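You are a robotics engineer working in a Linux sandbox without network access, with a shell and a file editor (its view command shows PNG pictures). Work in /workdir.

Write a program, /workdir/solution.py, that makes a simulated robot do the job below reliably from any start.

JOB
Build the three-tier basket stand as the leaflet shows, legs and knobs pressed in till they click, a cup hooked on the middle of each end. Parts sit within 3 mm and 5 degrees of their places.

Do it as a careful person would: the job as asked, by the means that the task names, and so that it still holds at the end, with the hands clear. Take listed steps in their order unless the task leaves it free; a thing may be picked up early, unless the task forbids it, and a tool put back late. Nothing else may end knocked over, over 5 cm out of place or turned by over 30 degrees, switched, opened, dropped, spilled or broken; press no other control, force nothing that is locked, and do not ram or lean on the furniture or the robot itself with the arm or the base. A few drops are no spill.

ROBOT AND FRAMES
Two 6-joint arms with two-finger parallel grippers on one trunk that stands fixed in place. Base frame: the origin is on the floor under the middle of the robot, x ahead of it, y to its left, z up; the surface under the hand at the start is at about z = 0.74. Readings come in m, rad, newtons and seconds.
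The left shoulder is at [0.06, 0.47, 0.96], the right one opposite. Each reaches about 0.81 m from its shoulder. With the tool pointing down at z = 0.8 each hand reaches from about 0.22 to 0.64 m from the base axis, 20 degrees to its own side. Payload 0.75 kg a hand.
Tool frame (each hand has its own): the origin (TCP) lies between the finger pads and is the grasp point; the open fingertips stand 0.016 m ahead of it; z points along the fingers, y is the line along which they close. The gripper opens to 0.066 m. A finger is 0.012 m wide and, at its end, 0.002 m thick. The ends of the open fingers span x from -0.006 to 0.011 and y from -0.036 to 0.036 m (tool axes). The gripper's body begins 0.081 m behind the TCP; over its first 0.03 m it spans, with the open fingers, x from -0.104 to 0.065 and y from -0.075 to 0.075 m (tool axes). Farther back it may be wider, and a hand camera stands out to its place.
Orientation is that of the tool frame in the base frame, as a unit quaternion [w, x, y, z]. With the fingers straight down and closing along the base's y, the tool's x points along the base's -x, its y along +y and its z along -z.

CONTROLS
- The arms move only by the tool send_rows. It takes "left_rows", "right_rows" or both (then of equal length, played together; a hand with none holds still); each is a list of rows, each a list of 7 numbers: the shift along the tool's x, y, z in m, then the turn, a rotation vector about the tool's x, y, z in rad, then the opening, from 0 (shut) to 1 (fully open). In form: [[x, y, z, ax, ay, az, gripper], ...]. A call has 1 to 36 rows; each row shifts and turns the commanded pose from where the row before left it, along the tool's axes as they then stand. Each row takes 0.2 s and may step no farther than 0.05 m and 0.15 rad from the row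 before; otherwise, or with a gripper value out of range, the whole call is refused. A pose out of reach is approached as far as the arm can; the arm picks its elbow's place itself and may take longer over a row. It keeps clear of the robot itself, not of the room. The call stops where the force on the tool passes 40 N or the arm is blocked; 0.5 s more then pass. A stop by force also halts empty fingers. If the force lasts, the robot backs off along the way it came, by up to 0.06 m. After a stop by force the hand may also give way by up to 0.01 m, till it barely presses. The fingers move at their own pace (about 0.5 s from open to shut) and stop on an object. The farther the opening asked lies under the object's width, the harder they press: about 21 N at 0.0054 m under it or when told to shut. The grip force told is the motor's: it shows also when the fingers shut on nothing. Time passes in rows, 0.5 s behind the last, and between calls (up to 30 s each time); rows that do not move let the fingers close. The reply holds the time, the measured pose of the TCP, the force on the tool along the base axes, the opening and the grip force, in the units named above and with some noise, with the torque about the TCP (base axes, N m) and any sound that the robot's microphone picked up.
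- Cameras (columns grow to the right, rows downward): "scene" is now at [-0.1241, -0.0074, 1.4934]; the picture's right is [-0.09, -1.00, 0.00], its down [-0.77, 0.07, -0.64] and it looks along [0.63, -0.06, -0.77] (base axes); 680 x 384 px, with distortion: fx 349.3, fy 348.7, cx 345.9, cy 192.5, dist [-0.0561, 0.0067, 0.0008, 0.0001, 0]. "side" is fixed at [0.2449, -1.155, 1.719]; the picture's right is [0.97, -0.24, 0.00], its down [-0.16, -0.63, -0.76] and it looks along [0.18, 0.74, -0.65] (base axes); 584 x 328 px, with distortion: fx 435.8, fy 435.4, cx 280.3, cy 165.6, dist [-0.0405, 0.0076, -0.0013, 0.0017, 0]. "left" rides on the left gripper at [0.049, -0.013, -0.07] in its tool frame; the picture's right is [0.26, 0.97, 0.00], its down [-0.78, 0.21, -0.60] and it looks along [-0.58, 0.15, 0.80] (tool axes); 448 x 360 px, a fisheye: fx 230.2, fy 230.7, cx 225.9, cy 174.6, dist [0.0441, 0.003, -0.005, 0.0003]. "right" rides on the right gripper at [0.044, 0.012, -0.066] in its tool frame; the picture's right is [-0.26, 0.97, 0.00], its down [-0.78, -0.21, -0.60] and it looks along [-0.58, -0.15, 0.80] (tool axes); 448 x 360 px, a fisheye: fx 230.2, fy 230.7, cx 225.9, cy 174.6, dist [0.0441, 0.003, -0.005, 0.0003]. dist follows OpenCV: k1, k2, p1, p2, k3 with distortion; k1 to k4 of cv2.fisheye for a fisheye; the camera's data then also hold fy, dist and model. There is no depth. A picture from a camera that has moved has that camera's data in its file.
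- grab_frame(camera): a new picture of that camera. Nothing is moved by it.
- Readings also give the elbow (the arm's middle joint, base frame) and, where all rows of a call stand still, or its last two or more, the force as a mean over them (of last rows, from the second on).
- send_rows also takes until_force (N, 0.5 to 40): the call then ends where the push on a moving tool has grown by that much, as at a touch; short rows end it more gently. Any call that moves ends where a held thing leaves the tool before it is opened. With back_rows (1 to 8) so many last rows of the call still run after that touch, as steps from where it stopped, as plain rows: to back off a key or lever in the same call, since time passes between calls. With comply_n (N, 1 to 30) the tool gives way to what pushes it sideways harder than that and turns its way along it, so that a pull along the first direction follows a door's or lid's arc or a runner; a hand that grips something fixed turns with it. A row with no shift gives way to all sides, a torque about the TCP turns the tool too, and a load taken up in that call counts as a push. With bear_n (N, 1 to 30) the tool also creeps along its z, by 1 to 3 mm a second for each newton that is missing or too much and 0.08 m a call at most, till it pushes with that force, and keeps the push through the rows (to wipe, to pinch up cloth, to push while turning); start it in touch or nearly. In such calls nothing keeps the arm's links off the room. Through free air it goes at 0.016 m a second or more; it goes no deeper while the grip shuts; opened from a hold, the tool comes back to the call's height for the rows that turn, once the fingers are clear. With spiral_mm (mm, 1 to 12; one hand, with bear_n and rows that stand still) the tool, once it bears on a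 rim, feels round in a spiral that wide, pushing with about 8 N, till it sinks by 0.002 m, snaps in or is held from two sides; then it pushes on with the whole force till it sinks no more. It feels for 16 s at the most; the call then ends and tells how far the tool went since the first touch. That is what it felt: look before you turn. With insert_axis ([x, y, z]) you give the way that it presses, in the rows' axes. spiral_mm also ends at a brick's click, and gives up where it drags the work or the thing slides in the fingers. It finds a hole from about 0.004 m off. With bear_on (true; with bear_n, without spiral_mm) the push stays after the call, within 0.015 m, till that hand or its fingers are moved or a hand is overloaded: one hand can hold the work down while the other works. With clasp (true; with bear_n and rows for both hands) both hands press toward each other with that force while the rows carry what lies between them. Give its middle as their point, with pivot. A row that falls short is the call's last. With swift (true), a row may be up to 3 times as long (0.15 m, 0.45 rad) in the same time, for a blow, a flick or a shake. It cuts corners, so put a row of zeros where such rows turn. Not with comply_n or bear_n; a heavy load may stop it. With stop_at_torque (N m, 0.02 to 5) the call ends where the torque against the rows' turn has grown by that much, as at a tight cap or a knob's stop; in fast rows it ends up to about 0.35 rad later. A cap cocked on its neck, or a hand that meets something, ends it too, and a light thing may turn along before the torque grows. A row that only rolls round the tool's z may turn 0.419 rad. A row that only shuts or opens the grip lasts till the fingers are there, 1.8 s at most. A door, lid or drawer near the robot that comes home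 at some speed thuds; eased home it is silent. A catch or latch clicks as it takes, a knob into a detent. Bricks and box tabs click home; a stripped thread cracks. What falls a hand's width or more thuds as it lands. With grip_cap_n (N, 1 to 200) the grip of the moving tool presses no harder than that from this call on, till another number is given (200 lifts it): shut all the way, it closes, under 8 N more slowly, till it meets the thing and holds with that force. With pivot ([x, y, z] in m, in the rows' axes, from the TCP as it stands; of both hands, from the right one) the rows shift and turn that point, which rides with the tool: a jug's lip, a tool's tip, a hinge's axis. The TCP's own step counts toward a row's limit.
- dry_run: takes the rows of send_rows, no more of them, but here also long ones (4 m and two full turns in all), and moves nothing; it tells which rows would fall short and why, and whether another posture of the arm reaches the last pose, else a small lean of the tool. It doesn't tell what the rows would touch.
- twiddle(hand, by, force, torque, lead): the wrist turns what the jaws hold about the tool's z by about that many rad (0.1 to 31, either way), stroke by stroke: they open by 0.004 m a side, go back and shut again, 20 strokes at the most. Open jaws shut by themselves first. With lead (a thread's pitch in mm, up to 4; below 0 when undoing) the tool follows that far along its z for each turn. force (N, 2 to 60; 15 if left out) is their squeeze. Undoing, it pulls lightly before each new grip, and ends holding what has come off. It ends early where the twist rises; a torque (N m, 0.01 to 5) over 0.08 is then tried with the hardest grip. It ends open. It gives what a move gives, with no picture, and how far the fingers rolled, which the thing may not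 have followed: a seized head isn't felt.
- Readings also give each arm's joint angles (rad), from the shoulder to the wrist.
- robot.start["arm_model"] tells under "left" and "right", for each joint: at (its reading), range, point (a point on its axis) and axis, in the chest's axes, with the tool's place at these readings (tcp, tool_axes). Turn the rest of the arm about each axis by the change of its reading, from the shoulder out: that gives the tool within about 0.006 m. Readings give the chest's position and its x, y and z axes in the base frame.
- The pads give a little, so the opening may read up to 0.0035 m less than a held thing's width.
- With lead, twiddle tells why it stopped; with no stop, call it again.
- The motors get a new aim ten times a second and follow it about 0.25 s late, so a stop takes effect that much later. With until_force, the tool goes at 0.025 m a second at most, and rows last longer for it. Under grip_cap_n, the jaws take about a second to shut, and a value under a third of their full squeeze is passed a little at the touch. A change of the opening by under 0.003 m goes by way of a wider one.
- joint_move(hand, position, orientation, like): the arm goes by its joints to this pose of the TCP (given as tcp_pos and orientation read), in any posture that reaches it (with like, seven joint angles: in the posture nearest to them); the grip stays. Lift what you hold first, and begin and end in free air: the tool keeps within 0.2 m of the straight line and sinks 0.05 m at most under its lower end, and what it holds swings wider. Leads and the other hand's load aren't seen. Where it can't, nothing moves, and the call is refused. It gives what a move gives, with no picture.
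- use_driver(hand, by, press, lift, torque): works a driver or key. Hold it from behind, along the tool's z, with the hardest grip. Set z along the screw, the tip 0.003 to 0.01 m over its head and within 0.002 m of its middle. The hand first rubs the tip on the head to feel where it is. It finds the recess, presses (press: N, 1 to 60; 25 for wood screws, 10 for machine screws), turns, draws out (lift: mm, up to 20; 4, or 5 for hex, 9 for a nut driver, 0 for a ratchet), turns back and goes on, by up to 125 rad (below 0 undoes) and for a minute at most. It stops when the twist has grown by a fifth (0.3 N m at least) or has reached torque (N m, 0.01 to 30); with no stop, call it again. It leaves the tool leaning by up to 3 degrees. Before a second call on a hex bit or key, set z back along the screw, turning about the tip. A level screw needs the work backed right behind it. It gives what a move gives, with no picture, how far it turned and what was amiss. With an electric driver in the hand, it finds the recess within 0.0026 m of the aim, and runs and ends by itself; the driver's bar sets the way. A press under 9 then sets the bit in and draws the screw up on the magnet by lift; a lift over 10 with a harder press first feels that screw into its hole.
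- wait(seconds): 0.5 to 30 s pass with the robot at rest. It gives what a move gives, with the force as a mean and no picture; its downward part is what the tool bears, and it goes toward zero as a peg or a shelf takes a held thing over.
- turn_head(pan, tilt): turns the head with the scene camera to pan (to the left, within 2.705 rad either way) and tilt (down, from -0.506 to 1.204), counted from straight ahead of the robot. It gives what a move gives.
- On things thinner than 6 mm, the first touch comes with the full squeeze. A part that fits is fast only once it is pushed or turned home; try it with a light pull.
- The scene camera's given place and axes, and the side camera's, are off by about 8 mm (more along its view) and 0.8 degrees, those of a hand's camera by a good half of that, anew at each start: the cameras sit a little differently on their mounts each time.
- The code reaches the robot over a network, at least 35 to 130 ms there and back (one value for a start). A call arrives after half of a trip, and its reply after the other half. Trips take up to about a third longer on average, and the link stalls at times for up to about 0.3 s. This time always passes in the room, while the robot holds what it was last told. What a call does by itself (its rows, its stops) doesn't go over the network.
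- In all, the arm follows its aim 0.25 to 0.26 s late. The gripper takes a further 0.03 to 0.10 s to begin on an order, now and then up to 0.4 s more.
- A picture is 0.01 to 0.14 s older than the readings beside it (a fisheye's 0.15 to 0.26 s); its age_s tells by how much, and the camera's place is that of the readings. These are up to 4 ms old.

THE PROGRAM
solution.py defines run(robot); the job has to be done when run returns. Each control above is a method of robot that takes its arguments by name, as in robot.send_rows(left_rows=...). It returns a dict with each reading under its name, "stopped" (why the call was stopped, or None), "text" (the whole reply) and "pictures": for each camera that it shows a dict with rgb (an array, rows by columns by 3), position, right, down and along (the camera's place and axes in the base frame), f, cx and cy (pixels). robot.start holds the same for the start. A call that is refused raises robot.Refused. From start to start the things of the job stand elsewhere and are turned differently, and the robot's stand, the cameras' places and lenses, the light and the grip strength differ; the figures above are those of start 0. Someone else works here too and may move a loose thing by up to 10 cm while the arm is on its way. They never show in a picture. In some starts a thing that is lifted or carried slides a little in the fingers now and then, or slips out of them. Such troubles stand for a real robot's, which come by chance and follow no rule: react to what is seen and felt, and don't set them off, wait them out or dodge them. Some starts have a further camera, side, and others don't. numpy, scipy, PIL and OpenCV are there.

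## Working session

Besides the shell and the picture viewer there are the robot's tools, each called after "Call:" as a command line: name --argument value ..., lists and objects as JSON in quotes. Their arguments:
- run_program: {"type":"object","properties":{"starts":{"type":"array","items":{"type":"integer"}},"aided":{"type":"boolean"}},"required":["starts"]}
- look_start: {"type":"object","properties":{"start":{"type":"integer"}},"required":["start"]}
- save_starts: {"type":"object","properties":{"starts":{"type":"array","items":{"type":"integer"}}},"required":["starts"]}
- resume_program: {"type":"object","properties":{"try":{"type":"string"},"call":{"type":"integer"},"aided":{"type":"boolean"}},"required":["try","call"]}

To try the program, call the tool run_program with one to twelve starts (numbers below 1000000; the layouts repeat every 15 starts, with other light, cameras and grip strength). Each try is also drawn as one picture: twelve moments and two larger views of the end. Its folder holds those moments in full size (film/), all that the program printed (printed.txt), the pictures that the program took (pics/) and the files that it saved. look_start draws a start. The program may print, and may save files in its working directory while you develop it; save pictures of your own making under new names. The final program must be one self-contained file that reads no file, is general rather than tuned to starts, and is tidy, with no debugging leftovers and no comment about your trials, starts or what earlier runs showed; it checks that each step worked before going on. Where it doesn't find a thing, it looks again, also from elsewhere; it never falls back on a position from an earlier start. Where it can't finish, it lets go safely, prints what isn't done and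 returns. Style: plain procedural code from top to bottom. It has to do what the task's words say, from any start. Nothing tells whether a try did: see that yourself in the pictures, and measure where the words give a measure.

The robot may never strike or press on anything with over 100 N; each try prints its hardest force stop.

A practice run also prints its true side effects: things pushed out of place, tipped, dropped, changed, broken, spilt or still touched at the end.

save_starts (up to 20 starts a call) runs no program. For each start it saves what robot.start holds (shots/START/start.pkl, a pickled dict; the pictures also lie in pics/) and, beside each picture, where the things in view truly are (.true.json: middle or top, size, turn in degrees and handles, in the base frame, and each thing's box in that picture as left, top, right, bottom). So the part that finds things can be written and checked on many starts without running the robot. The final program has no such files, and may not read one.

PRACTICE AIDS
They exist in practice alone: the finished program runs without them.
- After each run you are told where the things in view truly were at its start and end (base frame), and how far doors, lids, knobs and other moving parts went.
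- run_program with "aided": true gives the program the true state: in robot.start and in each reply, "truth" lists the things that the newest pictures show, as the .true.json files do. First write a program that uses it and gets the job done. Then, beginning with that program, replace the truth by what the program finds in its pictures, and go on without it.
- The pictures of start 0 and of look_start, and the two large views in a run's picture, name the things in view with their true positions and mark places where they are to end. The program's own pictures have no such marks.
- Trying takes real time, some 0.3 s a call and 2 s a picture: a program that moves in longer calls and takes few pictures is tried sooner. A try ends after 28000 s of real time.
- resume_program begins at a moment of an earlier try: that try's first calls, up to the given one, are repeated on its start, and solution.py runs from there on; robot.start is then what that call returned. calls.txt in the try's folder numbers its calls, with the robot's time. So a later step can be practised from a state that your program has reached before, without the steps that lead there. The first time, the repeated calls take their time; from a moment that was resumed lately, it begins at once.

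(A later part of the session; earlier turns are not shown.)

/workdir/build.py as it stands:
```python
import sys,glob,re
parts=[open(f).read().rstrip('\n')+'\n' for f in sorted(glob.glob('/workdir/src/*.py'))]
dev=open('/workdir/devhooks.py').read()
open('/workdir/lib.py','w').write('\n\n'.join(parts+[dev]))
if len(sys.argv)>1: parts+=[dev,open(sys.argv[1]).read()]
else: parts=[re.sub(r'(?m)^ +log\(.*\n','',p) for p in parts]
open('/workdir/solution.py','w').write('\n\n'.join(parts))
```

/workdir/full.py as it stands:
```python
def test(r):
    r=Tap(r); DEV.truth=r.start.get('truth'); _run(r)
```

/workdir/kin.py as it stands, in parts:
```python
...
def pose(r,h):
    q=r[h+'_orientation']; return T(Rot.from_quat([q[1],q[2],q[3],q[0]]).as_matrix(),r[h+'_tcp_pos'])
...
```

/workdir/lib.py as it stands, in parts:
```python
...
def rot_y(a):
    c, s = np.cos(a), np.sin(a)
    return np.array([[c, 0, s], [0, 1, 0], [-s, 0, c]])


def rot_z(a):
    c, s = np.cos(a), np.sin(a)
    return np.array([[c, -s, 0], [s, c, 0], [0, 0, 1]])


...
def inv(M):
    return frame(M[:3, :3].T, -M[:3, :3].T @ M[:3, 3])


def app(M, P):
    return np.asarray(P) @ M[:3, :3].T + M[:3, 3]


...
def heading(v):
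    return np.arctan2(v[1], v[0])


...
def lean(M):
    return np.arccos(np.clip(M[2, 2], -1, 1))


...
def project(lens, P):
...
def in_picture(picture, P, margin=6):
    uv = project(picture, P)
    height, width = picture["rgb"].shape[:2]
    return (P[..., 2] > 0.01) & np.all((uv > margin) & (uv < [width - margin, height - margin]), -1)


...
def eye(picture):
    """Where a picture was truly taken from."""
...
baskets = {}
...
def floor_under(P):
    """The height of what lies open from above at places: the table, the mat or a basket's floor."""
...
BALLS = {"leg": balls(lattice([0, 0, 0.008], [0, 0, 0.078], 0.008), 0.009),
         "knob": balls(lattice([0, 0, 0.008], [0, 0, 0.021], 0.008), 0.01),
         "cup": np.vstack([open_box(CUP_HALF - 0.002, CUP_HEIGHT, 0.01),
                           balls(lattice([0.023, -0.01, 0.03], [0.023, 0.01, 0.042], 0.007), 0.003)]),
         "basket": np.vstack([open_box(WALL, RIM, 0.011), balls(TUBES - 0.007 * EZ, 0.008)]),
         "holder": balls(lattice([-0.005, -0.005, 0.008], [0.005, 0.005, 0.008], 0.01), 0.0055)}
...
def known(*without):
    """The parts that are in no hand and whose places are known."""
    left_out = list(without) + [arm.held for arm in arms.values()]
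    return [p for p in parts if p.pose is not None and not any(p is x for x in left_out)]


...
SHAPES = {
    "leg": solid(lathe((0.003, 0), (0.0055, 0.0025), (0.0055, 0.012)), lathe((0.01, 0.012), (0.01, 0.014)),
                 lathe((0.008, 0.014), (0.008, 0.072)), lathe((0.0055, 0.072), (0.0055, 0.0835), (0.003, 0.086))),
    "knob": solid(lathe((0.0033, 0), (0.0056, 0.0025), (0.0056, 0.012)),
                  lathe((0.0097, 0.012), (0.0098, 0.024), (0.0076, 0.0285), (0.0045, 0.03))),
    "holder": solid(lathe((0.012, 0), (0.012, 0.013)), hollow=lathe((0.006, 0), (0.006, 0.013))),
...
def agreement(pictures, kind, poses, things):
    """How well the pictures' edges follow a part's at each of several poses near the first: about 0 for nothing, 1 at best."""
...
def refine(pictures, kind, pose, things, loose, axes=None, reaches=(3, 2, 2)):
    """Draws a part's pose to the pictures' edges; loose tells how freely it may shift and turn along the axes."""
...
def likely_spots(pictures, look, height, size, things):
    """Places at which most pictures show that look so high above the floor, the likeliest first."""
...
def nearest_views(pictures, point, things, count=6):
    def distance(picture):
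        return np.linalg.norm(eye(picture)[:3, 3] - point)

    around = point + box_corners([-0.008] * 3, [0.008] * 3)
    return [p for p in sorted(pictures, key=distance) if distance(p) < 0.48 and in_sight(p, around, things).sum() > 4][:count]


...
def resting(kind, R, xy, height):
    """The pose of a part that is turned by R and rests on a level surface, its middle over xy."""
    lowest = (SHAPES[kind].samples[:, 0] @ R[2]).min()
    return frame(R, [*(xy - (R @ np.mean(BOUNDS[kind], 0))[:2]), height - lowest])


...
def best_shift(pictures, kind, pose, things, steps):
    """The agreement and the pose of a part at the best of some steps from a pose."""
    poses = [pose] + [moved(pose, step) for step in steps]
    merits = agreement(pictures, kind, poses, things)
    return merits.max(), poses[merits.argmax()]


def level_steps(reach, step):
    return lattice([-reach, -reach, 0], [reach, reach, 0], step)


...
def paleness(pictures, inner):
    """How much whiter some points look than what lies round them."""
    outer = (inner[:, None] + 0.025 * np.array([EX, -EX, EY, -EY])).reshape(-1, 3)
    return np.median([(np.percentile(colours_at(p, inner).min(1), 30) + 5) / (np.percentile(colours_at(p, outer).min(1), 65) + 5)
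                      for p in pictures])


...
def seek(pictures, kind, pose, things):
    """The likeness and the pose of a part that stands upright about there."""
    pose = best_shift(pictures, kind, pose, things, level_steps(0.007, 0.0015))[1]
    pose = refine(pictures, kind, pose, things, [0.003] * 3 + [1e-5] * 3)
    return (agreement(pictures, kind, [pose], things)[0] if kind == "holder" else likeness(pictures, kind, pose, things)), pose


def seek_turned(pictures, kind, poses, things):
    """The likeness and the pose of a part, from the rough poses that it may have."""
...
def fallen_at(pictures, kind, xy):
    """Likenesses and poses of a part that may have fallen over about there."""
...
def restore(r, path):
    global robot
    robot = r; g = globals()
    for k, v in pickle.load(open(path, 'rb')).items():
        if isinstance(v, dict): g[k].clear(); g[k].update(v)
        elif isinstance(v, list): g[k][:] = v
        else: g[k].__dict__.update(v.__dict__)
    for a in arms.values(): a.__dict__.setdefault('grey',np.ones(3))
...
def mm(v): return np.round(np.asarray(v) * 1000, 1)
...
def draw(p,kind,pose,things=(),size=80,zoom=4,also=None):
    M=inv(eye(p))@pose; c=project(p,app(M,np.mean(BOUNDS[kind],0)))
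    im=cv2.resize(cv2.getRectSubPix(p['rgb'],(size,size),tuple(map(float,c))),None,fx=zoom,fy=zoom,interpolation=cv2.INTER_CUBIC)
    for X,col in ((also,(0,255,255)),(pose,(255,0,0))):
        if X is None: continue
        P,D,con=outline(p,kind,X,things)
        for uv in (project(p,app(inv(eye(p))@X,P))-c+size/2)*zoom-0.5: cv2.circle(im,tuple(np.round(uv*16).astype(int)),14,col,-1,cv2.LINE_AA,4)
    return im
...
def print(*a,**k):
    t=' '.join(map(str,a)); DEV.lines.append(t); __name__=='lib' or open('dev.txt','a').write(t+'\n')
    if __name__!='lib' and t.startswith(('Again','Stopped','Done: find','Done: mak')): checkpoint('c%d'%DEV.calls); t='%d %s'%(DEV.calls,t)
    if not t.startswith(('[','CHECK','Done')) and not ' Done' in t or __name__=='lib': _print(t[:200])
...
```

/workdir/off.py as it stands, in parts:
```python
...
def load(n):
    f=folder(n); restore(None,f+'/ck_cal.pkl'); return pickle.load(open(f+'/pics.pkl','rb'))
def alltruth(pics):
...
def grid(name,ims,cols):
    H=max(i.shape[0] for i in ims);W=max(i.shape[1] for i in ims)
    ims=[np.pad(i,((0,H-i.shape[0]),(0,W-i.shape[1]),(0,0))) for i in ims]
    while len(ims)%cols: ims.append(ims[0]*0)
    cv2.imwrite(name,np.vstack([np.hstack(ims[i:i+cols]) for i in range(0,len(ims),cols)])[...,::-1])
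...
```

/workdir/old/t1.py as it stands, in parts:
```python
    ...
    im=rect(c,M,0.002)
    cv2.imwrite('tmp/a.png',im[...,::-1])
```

```bash
cd /workdir; python3 build.py full.py; cat > t8.py <<'E'
from off import *
f='runs/053_start84'
restore(None,f+'/ck_c540.pkl')
pics=[p for p in pickle.load(open(f+'/pics.pkl','rb')) if p['call']>=471]
c=np.array([.457,-.209,.762])
ims=[]
for p in pics:
    d=np.linalg.norm(eye(p)[:3,3]-c)
    if in_picture(p,app(inv(eye(p)),c[None]))[0] and d<0.4:
        uv=project(p,app(inv(eye(p)),c))
        im=cv2.resize(cv2.getRectSubPix(p['rgb'],(64,64),tuple(map(float,uv))),None,fx=4,fy=4,interpolation=cv2.INTER_CUBIC)
        cv2.putText(im,'%d %.2f'%(p['call'],d),(2,12),0,0.45,(255,255,0),1); ims.append(im)
grid('tmp/a.png',ims[:20],5)
print(baskets['pink'].pose[:3,3], heading(baskets['pink'].pose[:3,0]))
for p in parts: print(p.kind,None if p.pose is None else mm(p.pose[:3,3]))
E
python3 t8.py
```

```text
[ 0.5 -0.2  0.8] 1.556838614879144
basket [ 548.4 -164.4  750.6]
basket [ 548.4 -164.4  845.6]
basket [ 548.4 -164.4  940.6]
leg [610.7 -74.3 868.6]
leg [610.7 -74.3 773.6]
leg [488.7 -72.6 868.6]
leg [488.7 -72.6 773.6]
leg [ 608.1 -256.3  868.6]
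leg [ 486.1 -254.6  868.6]
leg [ 608.1 -256.3  773.6]
leg [ 486.1 -254.6  773.6]
knob [352.8  51.2 743.9]
knob [371.6 -14.  751.8]
knob [610.7 -74.3 963.6]
knob None
cup [ 637.2 -569.3  743.6]
cup [485.6  36.1 752.1]
holder [ 406.6 -244.3  749. ]
holder [406.9 -82.9 749. ]
holder [ 406.7 -136.4  749. ]
holder [ 406.9 -190.5  749. ]
holder [618.5 -18.2 749. ]
holder [617.1  29.2 749. ]
holder [616.4  75.8 749. ]
holder [ 616.8 -357.5  749. ]
holder [ 616.6 -451.7  749. ]
holder [ 616.5 -404.7  749. ]
holder [ 617.1 -310.5  749. ]
holder [618.9 121.9 749. ]
```

View /workdir/tmp/a.png

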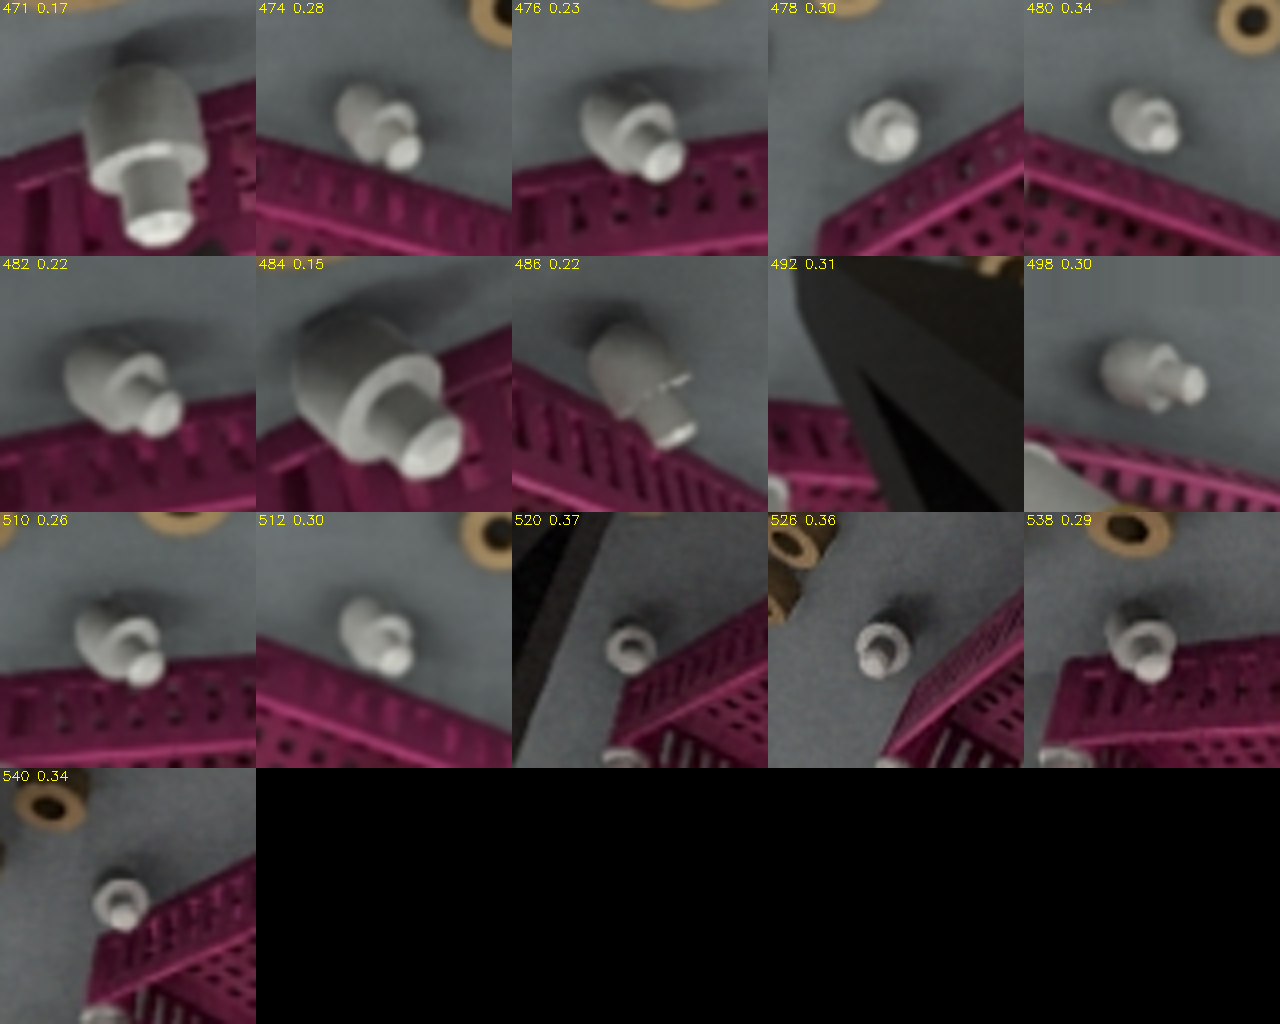

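```bash
cd /workdir; cat > t8.py <<'E'
from off import *
f='runs/053_start84'
restore(None,f+'/ck_c540.pkl')
allp=[p for p in pickle.load(open(f+'/pics.pkl','rb')) if p['call']>=471]
for lo,hi in ((474,480),(482,486),(474,540)):
    pics=[p for p in allp if lo<=p['call']<=hi]
    others=[p for p in known() if p.kind!='holder']
    spots=likely_spots(pics,whiteness,0.012,0.018,others); print('spots',mm(spots[:5]))
    xy=np.array([.456,-.209])
    things=known(); v=nearest_views(pics,np.r_[xy,.765],things); print([p['call'] for p in v])
    M=resting('knob',rot_y(np.pi),xy,floor_under(xy))
    s,M2=best_shift(v[:3],'knob',M,things,level_steps(.008,.002)); print('shift',s,mm(M2[:3,3]),'pale',paleness(v[:3],app(M2,BALLS['knob'][:,:3])))
    s,M3=seek(v,'knob',M,things); print('seek',s,mm(M3[:3,3]),agreement(v,'knob',[M3],things))
    s,M4=seek_turned(v,'knob',[M2],things); print('turned',s,mm(M4[:3,3]),lean(M4))
    print('fallen',[(round(s,2),mm(M[:3,3]),lean(M)) for s,M in fallen_at(pics,'knob',xy)])
    if lo==482: grid('tmp/a.png',[draw(p,'knob',M3,things) for p in allp[:8]],4)
E
python3 t8.py
```

```text
spots [[ 460. -215.]
 [ 670. -281.]
 [ 691. -128.]
 [ 604. -239.]
 [ 610.  -89.]]
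[476, 474, 478, 480]
shift 0.3713682117621613 [ 454. -213.  779.] pale 1.393877551020408
seek 0.41548104231721644 [ 456.3 -213.2  776.5] [0.4]
turned 0.5763663863585442 [ 461.3 -214.8  741.8] 0.2676910175775174
fallen [(np.float64(0.58), array([ 461.3, -214.8,  741.8]), np.float64(0.26769099238077343))]
spots [[ 688. -128.]
 [ 595. -407.]
 [ 460. -212.]
 [ 691. -173.]
 [ 655. -290.]]
[484, 486, 482]
shift 0.21068368052952907 [ 454. -213.  779.] pale 1.3192436040044493
seek 0.22290926344541231 [ 454.  -212.6  779. ] [0.2]
turned 0.28401524793705724 [ 457.2 -211.6  741.4] 0.10608310103771923
fallen [(np.float64(0.31), array([ 472.2, -200.4,  761.6]), np.float64(1.6680998505831957))]
spots [[ 838. -305.]
 [ 694.  127.]
 [ 460. -215.]
 [ 679. -224.]
 [ 688.   22.]]
[484, 486, 482, 476, 510, 474]
shift 0.21068368052952907 [ 454. -213.  779.] pale 1.3192436040044493
seek 0.26639414482972945 [ 453.8 -213.   778.5] [0.3]
turned 0.3742952662530017 [ 458.4 -212.8  742.6] 0.1934853768303431
fallen [(np.float64(0.38), array([ 473. , -202.7,  762.8]), np.float64(1.7182262344153278))]
```

View /workdir/tmp/a.png

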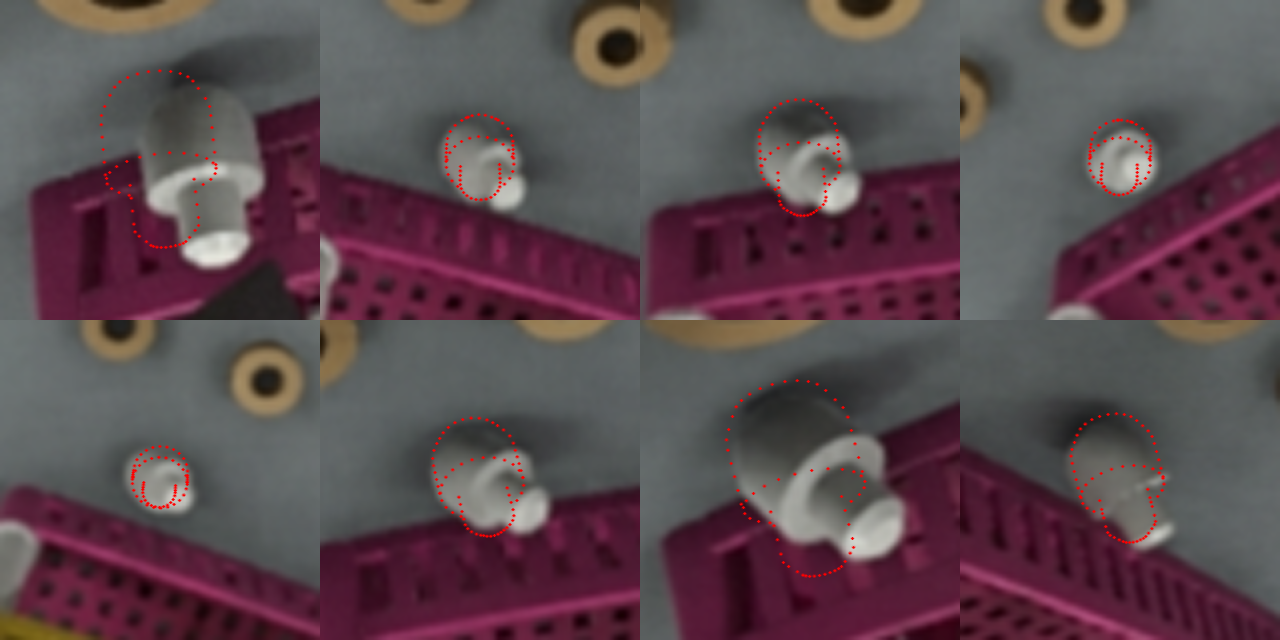

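```bash
cd /workdir; cat > t8.py <<'E'
from off import *
f='runs/053_start84'
restore(None,f+'/ck_c540.pkl')
allp=[p for p in pickle.load(open(f+'/pics.pkl','rb')) if p['call']>=471]
xy=np.array([.456,-.209]); things=known()
v=allp[:8]
res=[]
for t in (2.3,2.6,2.9):
  for a in np.arange(8)*np.pi/4:
    M=resting('knob',rot_z(a)@rot_y(t),xy,floor_under(xy))
    s,M2=best_shift(v,'knob',M,things,level_steps(.008,.002))
    M3=refine(v,'knob',M2,things,[.012,.012,.005,.3,.3,.3],reaches=(4,3,3,2))
    res.append((agreement(v,'knob',[M3],things)[0],s,t,a,M3))
res.sort(key=lambda r:-r[0])
for r in res[:8]: print(np.round(r[:4],2)*100,mm(r[4][:3,3]),np.degrees(lean(r[4])),heading(r[4][:3,2]), mm(app(r[4],SHAPES['knob'].samples[:,0])[:,2].min()))
grid('tmp/a.png',[draw(p,'knob',res[0][4],things) for p in allp[:8]],4)
E
python3 t8.py; cat src/e_plan.py
```

```text
[ 56.  42. 260. 550.] [ 454.7 -202.4  777.9] 149.1901266418667 -1.4429951341854048 749.6
[ 56.  49. 260. 471.] [ 454.7 -202.4  778. ] 148.74221663725393 -1.473300692400293 749.7
[ 56.  27. 260. 393.] [ 454.8 -202.5  778. ] 149.10819569399368 -1.5265921437513252 749.7
[ 56.  35. 230. 471.] [ 454.6 -202.4  778. ] 148.63664303622534 -1.4319621016462725 749.7
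[ 56.  36. 290. 471.] [ 454.4 -202.9  778.2] 150.55089264266368 -1.4835398818917167 749.6
[ 55.  25. 230. 393.] [ 455.7 -202.5  777.8] 148.41593851378752 -1.6678000328846356 749.5
[ 51.  32. 290. 550.] [ 454.  -204.2  778.5] 154.28571078375586 -1.442396583379724 749.6
[ 49.  27. 290. 393.] [ 454.5 -204.6  778.5] 155.86314090691653 -1.5298268602608558 749.3
# ---------------------------------------------------------------- the parts and the room

LEG_LENGTH, PEG_LENGTH, TIER = 0.086, 0.012, 0.095
CUP_HALF, CUP_HEIGHT, HOOK_REACH = np.array([0.0175, 0.025]), 0.045, 0.0255
BOUNDS = {"leg": ([-0.01, -0.01, 0], [0.01, 0.01, LEG_LENGTH]), "knob": ([-0.01, -0.01, 0], [0.01, 0.01, 0.03]),
          "cup": ([-CUP_HALF[0], -CUP_HALF[1], 0], [HOOK_REACH, CUP_HALF[1], CUP_HEIGHT]),
          "basket": ([*-HALF, 0], [*HALF, RIM]), "holder": ([-0.012, -0.012, 0], [0.012, 0.012, 0.013])}

parts = []
baskets = {}
scenery = []

MAP_STEP = 0.003
MAP = np.stack(np.meshgrid(np.arange(0.16, 0.86, MAP_STEP), np.arange(-0.74, 0.74, MAP_STEP), indexing="ij"), -1)
bench = SimpleNamespace(top=TABLE_HEIGHT + MAT_THICKNESS, table=None, mat=np.ones(MAP.shape[:2], bool))


def map_cell(P):
    cell = np.clip(np.round((P[..., :2] - MAP[0, 0]) / MAP_STEP).astype(int), 0, np.subtract(MAP.shape[:2], 1))
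    return cell[..., 0], cell[..., 1]


def ground(P):
    """The height of the mat or the table under places."""
    return bench.top - MAT_THICKNESS * ~bench.mat[map_cell(P)]


def floor_under(P):
    """The height of what lies open from above at places: the table, the mat or a basket's floor."""
    height = ground(P)
    for M in (b.pose for b in baskets.values() if b.pose is not None):
        inside = (np.abs((P[..., :2] - M[:2, 3]) @ M[:2, :2]) < WALL).all(-1)
        height = np.where(inside, np.maximum(height, M[2, 3] + GRID_HEIGHT), height)
    return height


def lattice(low, high, step):
    axes = [np.linspace(a, b, 1 + int(np.ceil((b - a) / step))) for a, b in zip(low, high)]
    return np.stack(np.meshgrid(*axes), -1).reshape(-1, 3)


def balls(centres, radius):
    return np.c_[centres, np.full(len(centres), radius)]


def open_box(half, height, step):
    P = lattice([*-half, 0.002], [*half, height - 0.002], step)
    return balls(P[(P[:, 2] < 0.003) | np.any(np.abs(P[:, :2]) > half - 1e-4, axis=1)], 0.002)


BALLS = {"leg": balls(lattice([0, 0, 0.008], [0, 0, 0.078], 0.008), 0.009),
         "knob": balls(lattice([0, 0, 0.008], [0, 0, 0.021], 0.008), 0.01),
         "cup": np.vstack([open_box(CUP_HALF - 0.002, CUP_HEIGHT, 0.01),
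                           balls(lattice([0.023, -0.01, 0.03], [0.023, 0.01, 0.042], 0.007), 0.003)]),
         "basket": np.vstack([open_box(WALL, RIM, 0.011), balls(TUBES - 0.007 * EZ, 0.008)]),
         "holder": balls(lattice([-0.005, -0.005, 0.008], [0.005, 0.005, 0.008], 0.01), 0.0055)}


DECK_FRONT, DECK_TOP = 0.185, 0.84
ROBOT_BODY = np.vstack([balls(lattice([0, -0.55, 0], [0, 0.55, 0], 0.02) + [DECK_FRONT - 0.03, 0, DECK_TOP - 0.03], 0.03),
                        balls([[0.06, -0.47, 0.89], [0.06, 0.47, 0.89]], 0.13)])


def new_part(kind, pose, colour=None):
    part = SimpleNamespace(kind=kind, pose=pose, colour=colour, name=(colour + " " if colour else "") + kind, fitted=False)
    parts.append(part)
    return part


def placed(shape, pose):
    return np.c_[app(pose, shape[:, :3]), shape[:, 3]]


def known(*without):
    """The parts that are in no hand and whose places are known."""
    left_out = list(without) + [arm.held for arm in arms.values()]
    return [p for p in parts if p.pose is not None and not any(p is x for x in left_out)]


def obstacles(*without):
    """Balls that cover what stands in the room."""
    return np.vstack([ROBOT_BODY] + scenery + [placed(BALLS[p.kind], p.pose) for p in known(*without)])


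def spacing(some, others):
    """The least gap between two sets of balls; below zero where they overlap."""
    return (cdist(some[:, :3], others[:, :3]) - some[:, 3:] - others[:, 3]).min()


def box(low, high):
    """The six planes of a box; a point's height over the highest is its distance."""
    return np.c_[np.vstack([np.eye(3), -np.eye(3)]), np.r_[np.negative(high), low]]


def box_corners(low, high):
    return np.array(list(itertools.product(*zip(low, high))), float)


def finger(opening, s):
    planes = np.array([[1, 0, 0.2, -0.0122], [-1, 0, 0.35, -0.0067], [0, s, 0.42, -0.0082 - opening / 2],
                       [0, -s, 0, opening / 2], [0, 0, 1, -0.015], [0, 0, -1, -0.081]])
    return planes / np.linalg.norm(planes[:, :3], axis=1, keepdims=True)


HAND_BOXES = [([-0.104, -0.075, -0.125], [0.065, 0.075, -0.081]), ([0.03, -0.025, -0.081], [0.06, 0.025, -0.06]),
              ([-0.045, -0.045, -0.24], [0.045, 0.045, -0.125])]
HAND_PLANES = [box(*b) for b in HAND_BOXES]
HAND_CORNERS = np.vstack([box_corners(*b) for b in HAND_BOXES])
BODY_MARGIN = 0.004
CUP_BOXES = [([*-CUP_HALF, 0], [*CUP_HALF, CUP_HEIGHT]), ([0, -0.014, 0.03], [HOOK_REACH, 0.014, CUP_HEIGHT])]


def clearance(M, opening, room, load=None):
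    """How far the hand at a true pose stays from the room; load is a held part and its pose in the tool."""
    P = app(inv(M), room[:, :3])
    near = np.abs(P + [0, 0, 0.06]).max(1) - room[:, 3] < (0.21 if load is None or load[0].kind != "basket" else 0.33)
    P, radius = np.c_[P[near], np.ones(near.sum())], room[near, 3]
    shapes = [finger(opening, 1), finger(opening, -1)] + [p + [0, 0, 0, -BODY_MARGIN] for p in HAND_PLANES]
    corners = [HAND_CORNERS, box_corners([-0.002, -opening / 2, 0.015], [0.01, opening / 2, 0.015])]
    if load is not None:
        shapes += [box(*bounds) @ inv(load[1]) for bounds in (CUP_BOXES if load[0].kind == "cup" else [BOUNDS[load[0].kind]])]
        corners.append(app(load[1], box_corners(*BOUNDS[load[0].kind])))
    corners = app(M, np.vstack(corners))
    heights = corners[:, 2] - np.where(corners[:, 0] < DECK_FRONT, DECK_TOP, ground(corners))
    return ((np.array(shapes) @ P.T).max(1) - radius).min(initial=heights.min())


def arm_balls(arm, M):
    """Balls that cover an arm whose tool has the true pose M."""
    points = chain(arm, ik(arm, M))[1]
    return np.vstack([balls(np.linspace(points[2], points[3], 7), 0.05), balls(np.linspace(points[3], M[:3, 3], 6), 0.05),
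                      balls(app(M, HAND_CORNERS[:8] * [0.7, 0.7, 1]), 0.04)])


def surroundings(arm):
    """Balls that cover the room and the other arm with its load."""
    partner, M = other(arm), true_pose(other(arm))
    load = [] if partner.held is None else [placed(BALLS[partner.held.kind], M @ partner.in_hand)]
    return np.vstack([obstacles(), arm_balls(partner, M)] + load)


def load_of(arm):
    return None if arm.held is None else (arm.held, arm.in_hand)


# ---------------------------------------------------------------- planning

PAD, FINGERTIP, NAIL, NAIL_END = np.array([[0.003, 0, 0], [0.004, 0, 0.0095], [0.004, 0, 0.011], [0.007, 0, 0.0135]])


def new_grasp(point, azimuth, tilt, width, opening, cost, at=PAD, rough=False):
    """A grasp: the tool's pose in the part's frame, the width held, and the opening with which to come and go.

    A rough one is good only for carrying a fallen part into the open.
    """
    R = pointing(azimuth, tilt)
    return SimpleNamespace(pose=frame(R, point - R @ at), at=at, width=width, opening=opening, cost=cost, rough=rough)


def askew_grasp(azimuth, tilt):
    """A rough grasp of a lying knob from any side."""
    askew = abs(np.sin(azimuth))
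    grasp = new_grasp(np.array([0.0197 - 0.0047 * askew ** 3, 0, 0.001]), azimuth, tilt, 0.02 + 0.01 * askew,
                      0.032 + 0.012 * askew, 1 + 0.5 * abs(np.sin(2 * azimuth)), NAIL, True)
    grasp.pose = frame(rot_y(-np.pi / 2)) @ grasp.pose
    return grasp


ACROSS, ALONG = (-np.pi / 2, np.pi / 2), (0, np.pi)
GRASPS = {
    "leg": [new_grasp(0.052 * EZ, 0, t, 0.016, 0.034, abs(t - 0.5)) for t in np.arange(0.2, 1.11, 0.1)]
    + [new_grasp(0.052 * EZ, 0, t, 0.016, 0.03, 1.5, NAIL) for t in np.arange(0.8, 1.61, 0.1)]
    + [new_grasp(z * EZ, 0, s * t, 0.02, 0.026, 2 + 20 * abs(z - 0.043), NAIL, True)
       for z in (0.006, 0.024, 0.043, 0.064, 0.079) for s in (-1, 1) for t in np.linspace(0.6, 2.54, 9)],
    "knob": [new_grasp(0.0197 * EZ, 0, t, 0.02, 0.038, 0.5 * abs(t - 0.4), FINGERTIP) for t in np.arange(0, 1.61, 0.1)]
    + [new_grasp(0.0197 * EZ, 0, t, 0.02, 0.034, 1.2, FINGERTIP) for t in (-1.5, -1.3, -1.1, -0.9, -0.7)]
    + [askew_grasp(a, t) for a in np.arange(16) * np.pi / 8 for t in (0, 0.35, 0.65, 0.8, 0.95)],
    "basket": [new_grasp([x, s * WALL[1], 0.027], a, t, 0.0027, 0.026, 6 * abs(x) + 0.3 * t)
               for x in (-0.05, -0.025, 0, 0.025, 0.05) for s in (-1, 1) for a in ALONG for t in (0, 0.2, 0.4, 0.6)]
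    + [new_grasp([s * WALL[0], y, 0.027], a, t, 0.0027, 0.026, 0.3 + 6 * abs(y) + 0.3 * t)
       for y in (-0.02, 0, 0.02) for s in (-1, 1) for a in ACROSS for t in (0, 0.2, 0.4, 0.6)],
    "cup": [new_grasp([-0.004 * t * np.cos(a), 0, 0.033], a, t, 0.05, 0.066, 0.3 * t)
            for a in ALONG for t in (0, 0.2, 0.4, 0.6, 0.8, 0.95, 1.1)]
    + [new_grasp([0.004, -0.006 * t * np.sin(a), 0.036], a, t, 0.043, 0.06, 0.3 + 0.3 * abs(t) + (t < 0), FINGERTIP)
       for a in ACROSS for t in (-0.7, -0.6, -0.5, 0, 0.2, 0.4, 0.5, 0.6, 0.7, 0.8, 0.95, 1.1)]
    + [new_grasp([0, 0, 0.025], a, t, width, 0.066, 2, FINGERTIP) for azimuths, width in ((ALONG, 0.05), (ACROSS, 0.036))
       for a in azimuths for t in (-2.7, -2.3, -1.9, -1.5, -1.1, 1.0, 1.3, 1.45, 1.6, 2.0, 2.4, 2.75, 3.1)],
}
SPINS = {"leg": 36, "knob": 36, "basket": 2, "cup": 1}


def strain(arm, M):
    """How awkward a true pose is for an arm; infinite if it is out of reach."""
    q = ik(arm, M)
    room = np.minimum(q - LOWEST, HIGHEST - q)
    if room.min() < 0:
        return np.inf
    return 0.25 * q[3] ** 2 + 0.03 * q[5] ** 2 + np.exp(-room / 0.12).sum()


def backed(M, distance):
    return moved(M, -distance * M[:3, 2])


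def best_stance(arm, part, grasp, pose, room):
    """The cost and the part's pose, of all that look alike, at which a grasp is easiest."""
    count, best = SPINS[part.kind], (np.inf, None)
    if grasp.rough and lean(pose) < 0.5:
        return best
    alike = pose @ np.array([frame(rot_z(2 * np.pi * k / count)) for k in range(count)])
    tools = alike @ grasp.pose
    upright = np.flatnonzero((tools[:, 2, 2] < 0.1) & (abs(tools[:, 2, 1]) < 0.5))
    for cost, k in sorted((strain(arm, tools[k]) + 3 * abs(tools[k, 2, 1]), k) for k in upright):
        if cost >= best[0]:
            break
        M = tools[k]
        ways = [M, backed(M, 0.025), backed(M, 0.05), moved(M, 0.025 * EZ)]
        if clearance(M, grasp.opening, room) > 0.001:
            free = min(clearance(W, grasp.opening, room) for W in ways)
            cost = max(strain(arm, W) for W in ways) + 3 * abs(M[2, 1]) + 3 * np.exp(-free / 0.003)
            if free > 0.001 and cost < best[0]:
                best = cost, alike[k]
    return best


def holds(part):
    """Each hand with each grasp of a part."""
    return [SimpleNamespace(arm=arm, grasp=grasp, cost=grasp.cost, stance=None)
            for arm in arms.values() for grasp in GRASPS[part.kind]]


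def present_hold(arm):
    grasp = SimpleNamespace(pose=inv(arm.in_hand), opening=arm.grasp.opening, rough=arm.grasp.rough)
    return SimpleNamespace(arm=arm, grasp=grasp, cost=0, stance=None)


def serving(choices, part, pose, room):
    """Those of some holds that serve at a pose of the part too, the easiest first. Each keeps its first stance."""
    found = []
    for c in choices:
        cost, stance = best_stance(c.arm, part, c.grasp, pose, room)
        if stance is not None:
            stance = stance if c.stance is None else c.stance
            found.append(SimpleNamespace(arm=c.arm, grasp=c.grasp, cost=c.cost + cost, stance=stance))
    return sorted(found, key=lambda c: c.cost)


def free_way(arm, path, room, ends, margin):
    """Whether a way keeps the margin from the room; less will do near ends that have less."""
    for a, b in zip(path, path[1:]):
        for q in np.linspace(a, b, 2 + int(np.abs(b - a).max() / 0.035))[1:]:
            M = true_pose(arm, q)
            wanted = min(least + 0.25 * np.linalg.norm(M[:3, 3] - place) for place, least in ends)
            if clearance(M, arm.opening, room, load_of(arm)) < min(wanted, margin):
                return False
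    return True


def plan_way(arm, goal):
    """Joint angles that lead through free air to the goal's, or None."""
    room, ends, detours = surroundings(arm), [], []
    for q in (arm.q, goal):
        M = true_pose(arm, q)
        ends.append((M[:3, 3], clearance(M, arm.opening, room, load_of(arm)) - 0.004))
        inward = unit((arm.shoulder - M[:3, 3]) * [1, 1, 0])
        stops = [moved(M, up * EZ + back * inward) for up in (0, 0.04, 0.09, 0.15, 0.23, 0.3) for back in (0, 0.05, 0.12, 0.2)]
        stops += [backed(M, 0.06), moved(backed(M, 0.06), 0.1 * EZ), frame(pointing(heading(-inward), 0.7), M[:3, 3] + 0.2 * EZ)]
        detours.append([q] + [readings(arm, stop) for stop in stops[1:] if reachable(arm, stop)])
    narrowest = np.clip(min(ends[0][1], ends[1][1]) + 0.003, -0.002, 0.003)
    for margin in (0.022, 0.012, 0.005, narrowest) if ends[1][1] > -0.006 else ():
        outs = [q for q in detours[0] if free_way(arm, [arm.q, q], room, ends, margin)]
        ins = [q for q in detours[1] if free_way(arm, [q, goal], room, ends, margin)]
        paths = [[arm.q, a, b, goal] for a in outs for b in ins]
        for path in sorted(paths, key=lambda p: np.linalg.norm(np.diff(p, axis=0) * [1, 1, 1, 0.3, 0.5, 0.2], axis=1).sum()):
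            if free_way(arm, path[1:3], room, ends, margin):
                return [b for a, b in zip(path, path[1:]) if np.any(a != b)]
    return None


def go_to(arm, M):
    """Moves the tool round whatever is in the way to a true pose. False if there is no way."""
    goal = readings(arm, M)
    path = plan_way(arm, goal) if reachable(arm, M) else None
    if path is not None:
        follow(arm, path or [goal])
    return path is not None


def travel(arm, M):
    if not go_to(arm, M):
        raise Setback("the %s hand finds no free way" % arm.name)


def park(arm):
    rest = frame(pointing(arm.side * 0.3, 0), [0.33, -arm.side * 0.45, 1.05])
    if apart(true_pose(arm), rest) > 0.03:
        travel(arm, rest)


def seat(basket, corner):
    """The pose of a leg or knob in a basket's tube."""
    return basket.pose @ frame(p=TUBES[corner] - PEG_LENGTH * EZ)


def empty_corners(basket):
    return [c for c in range(4) if all(apart(p.pose, seat(basket, c)) > 0.005 for p in parts if p.fitted)]


def hanger(basket, end):
    """The pose of a cup that hangs on the middle of a basket's end."""
    return basket.pose @ frame(rot_z(np.pi * (end > 0)), [end * (HALF[0] + CUP_HALF[0] + 0.0005), 0, RIM - 0.0428])
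```

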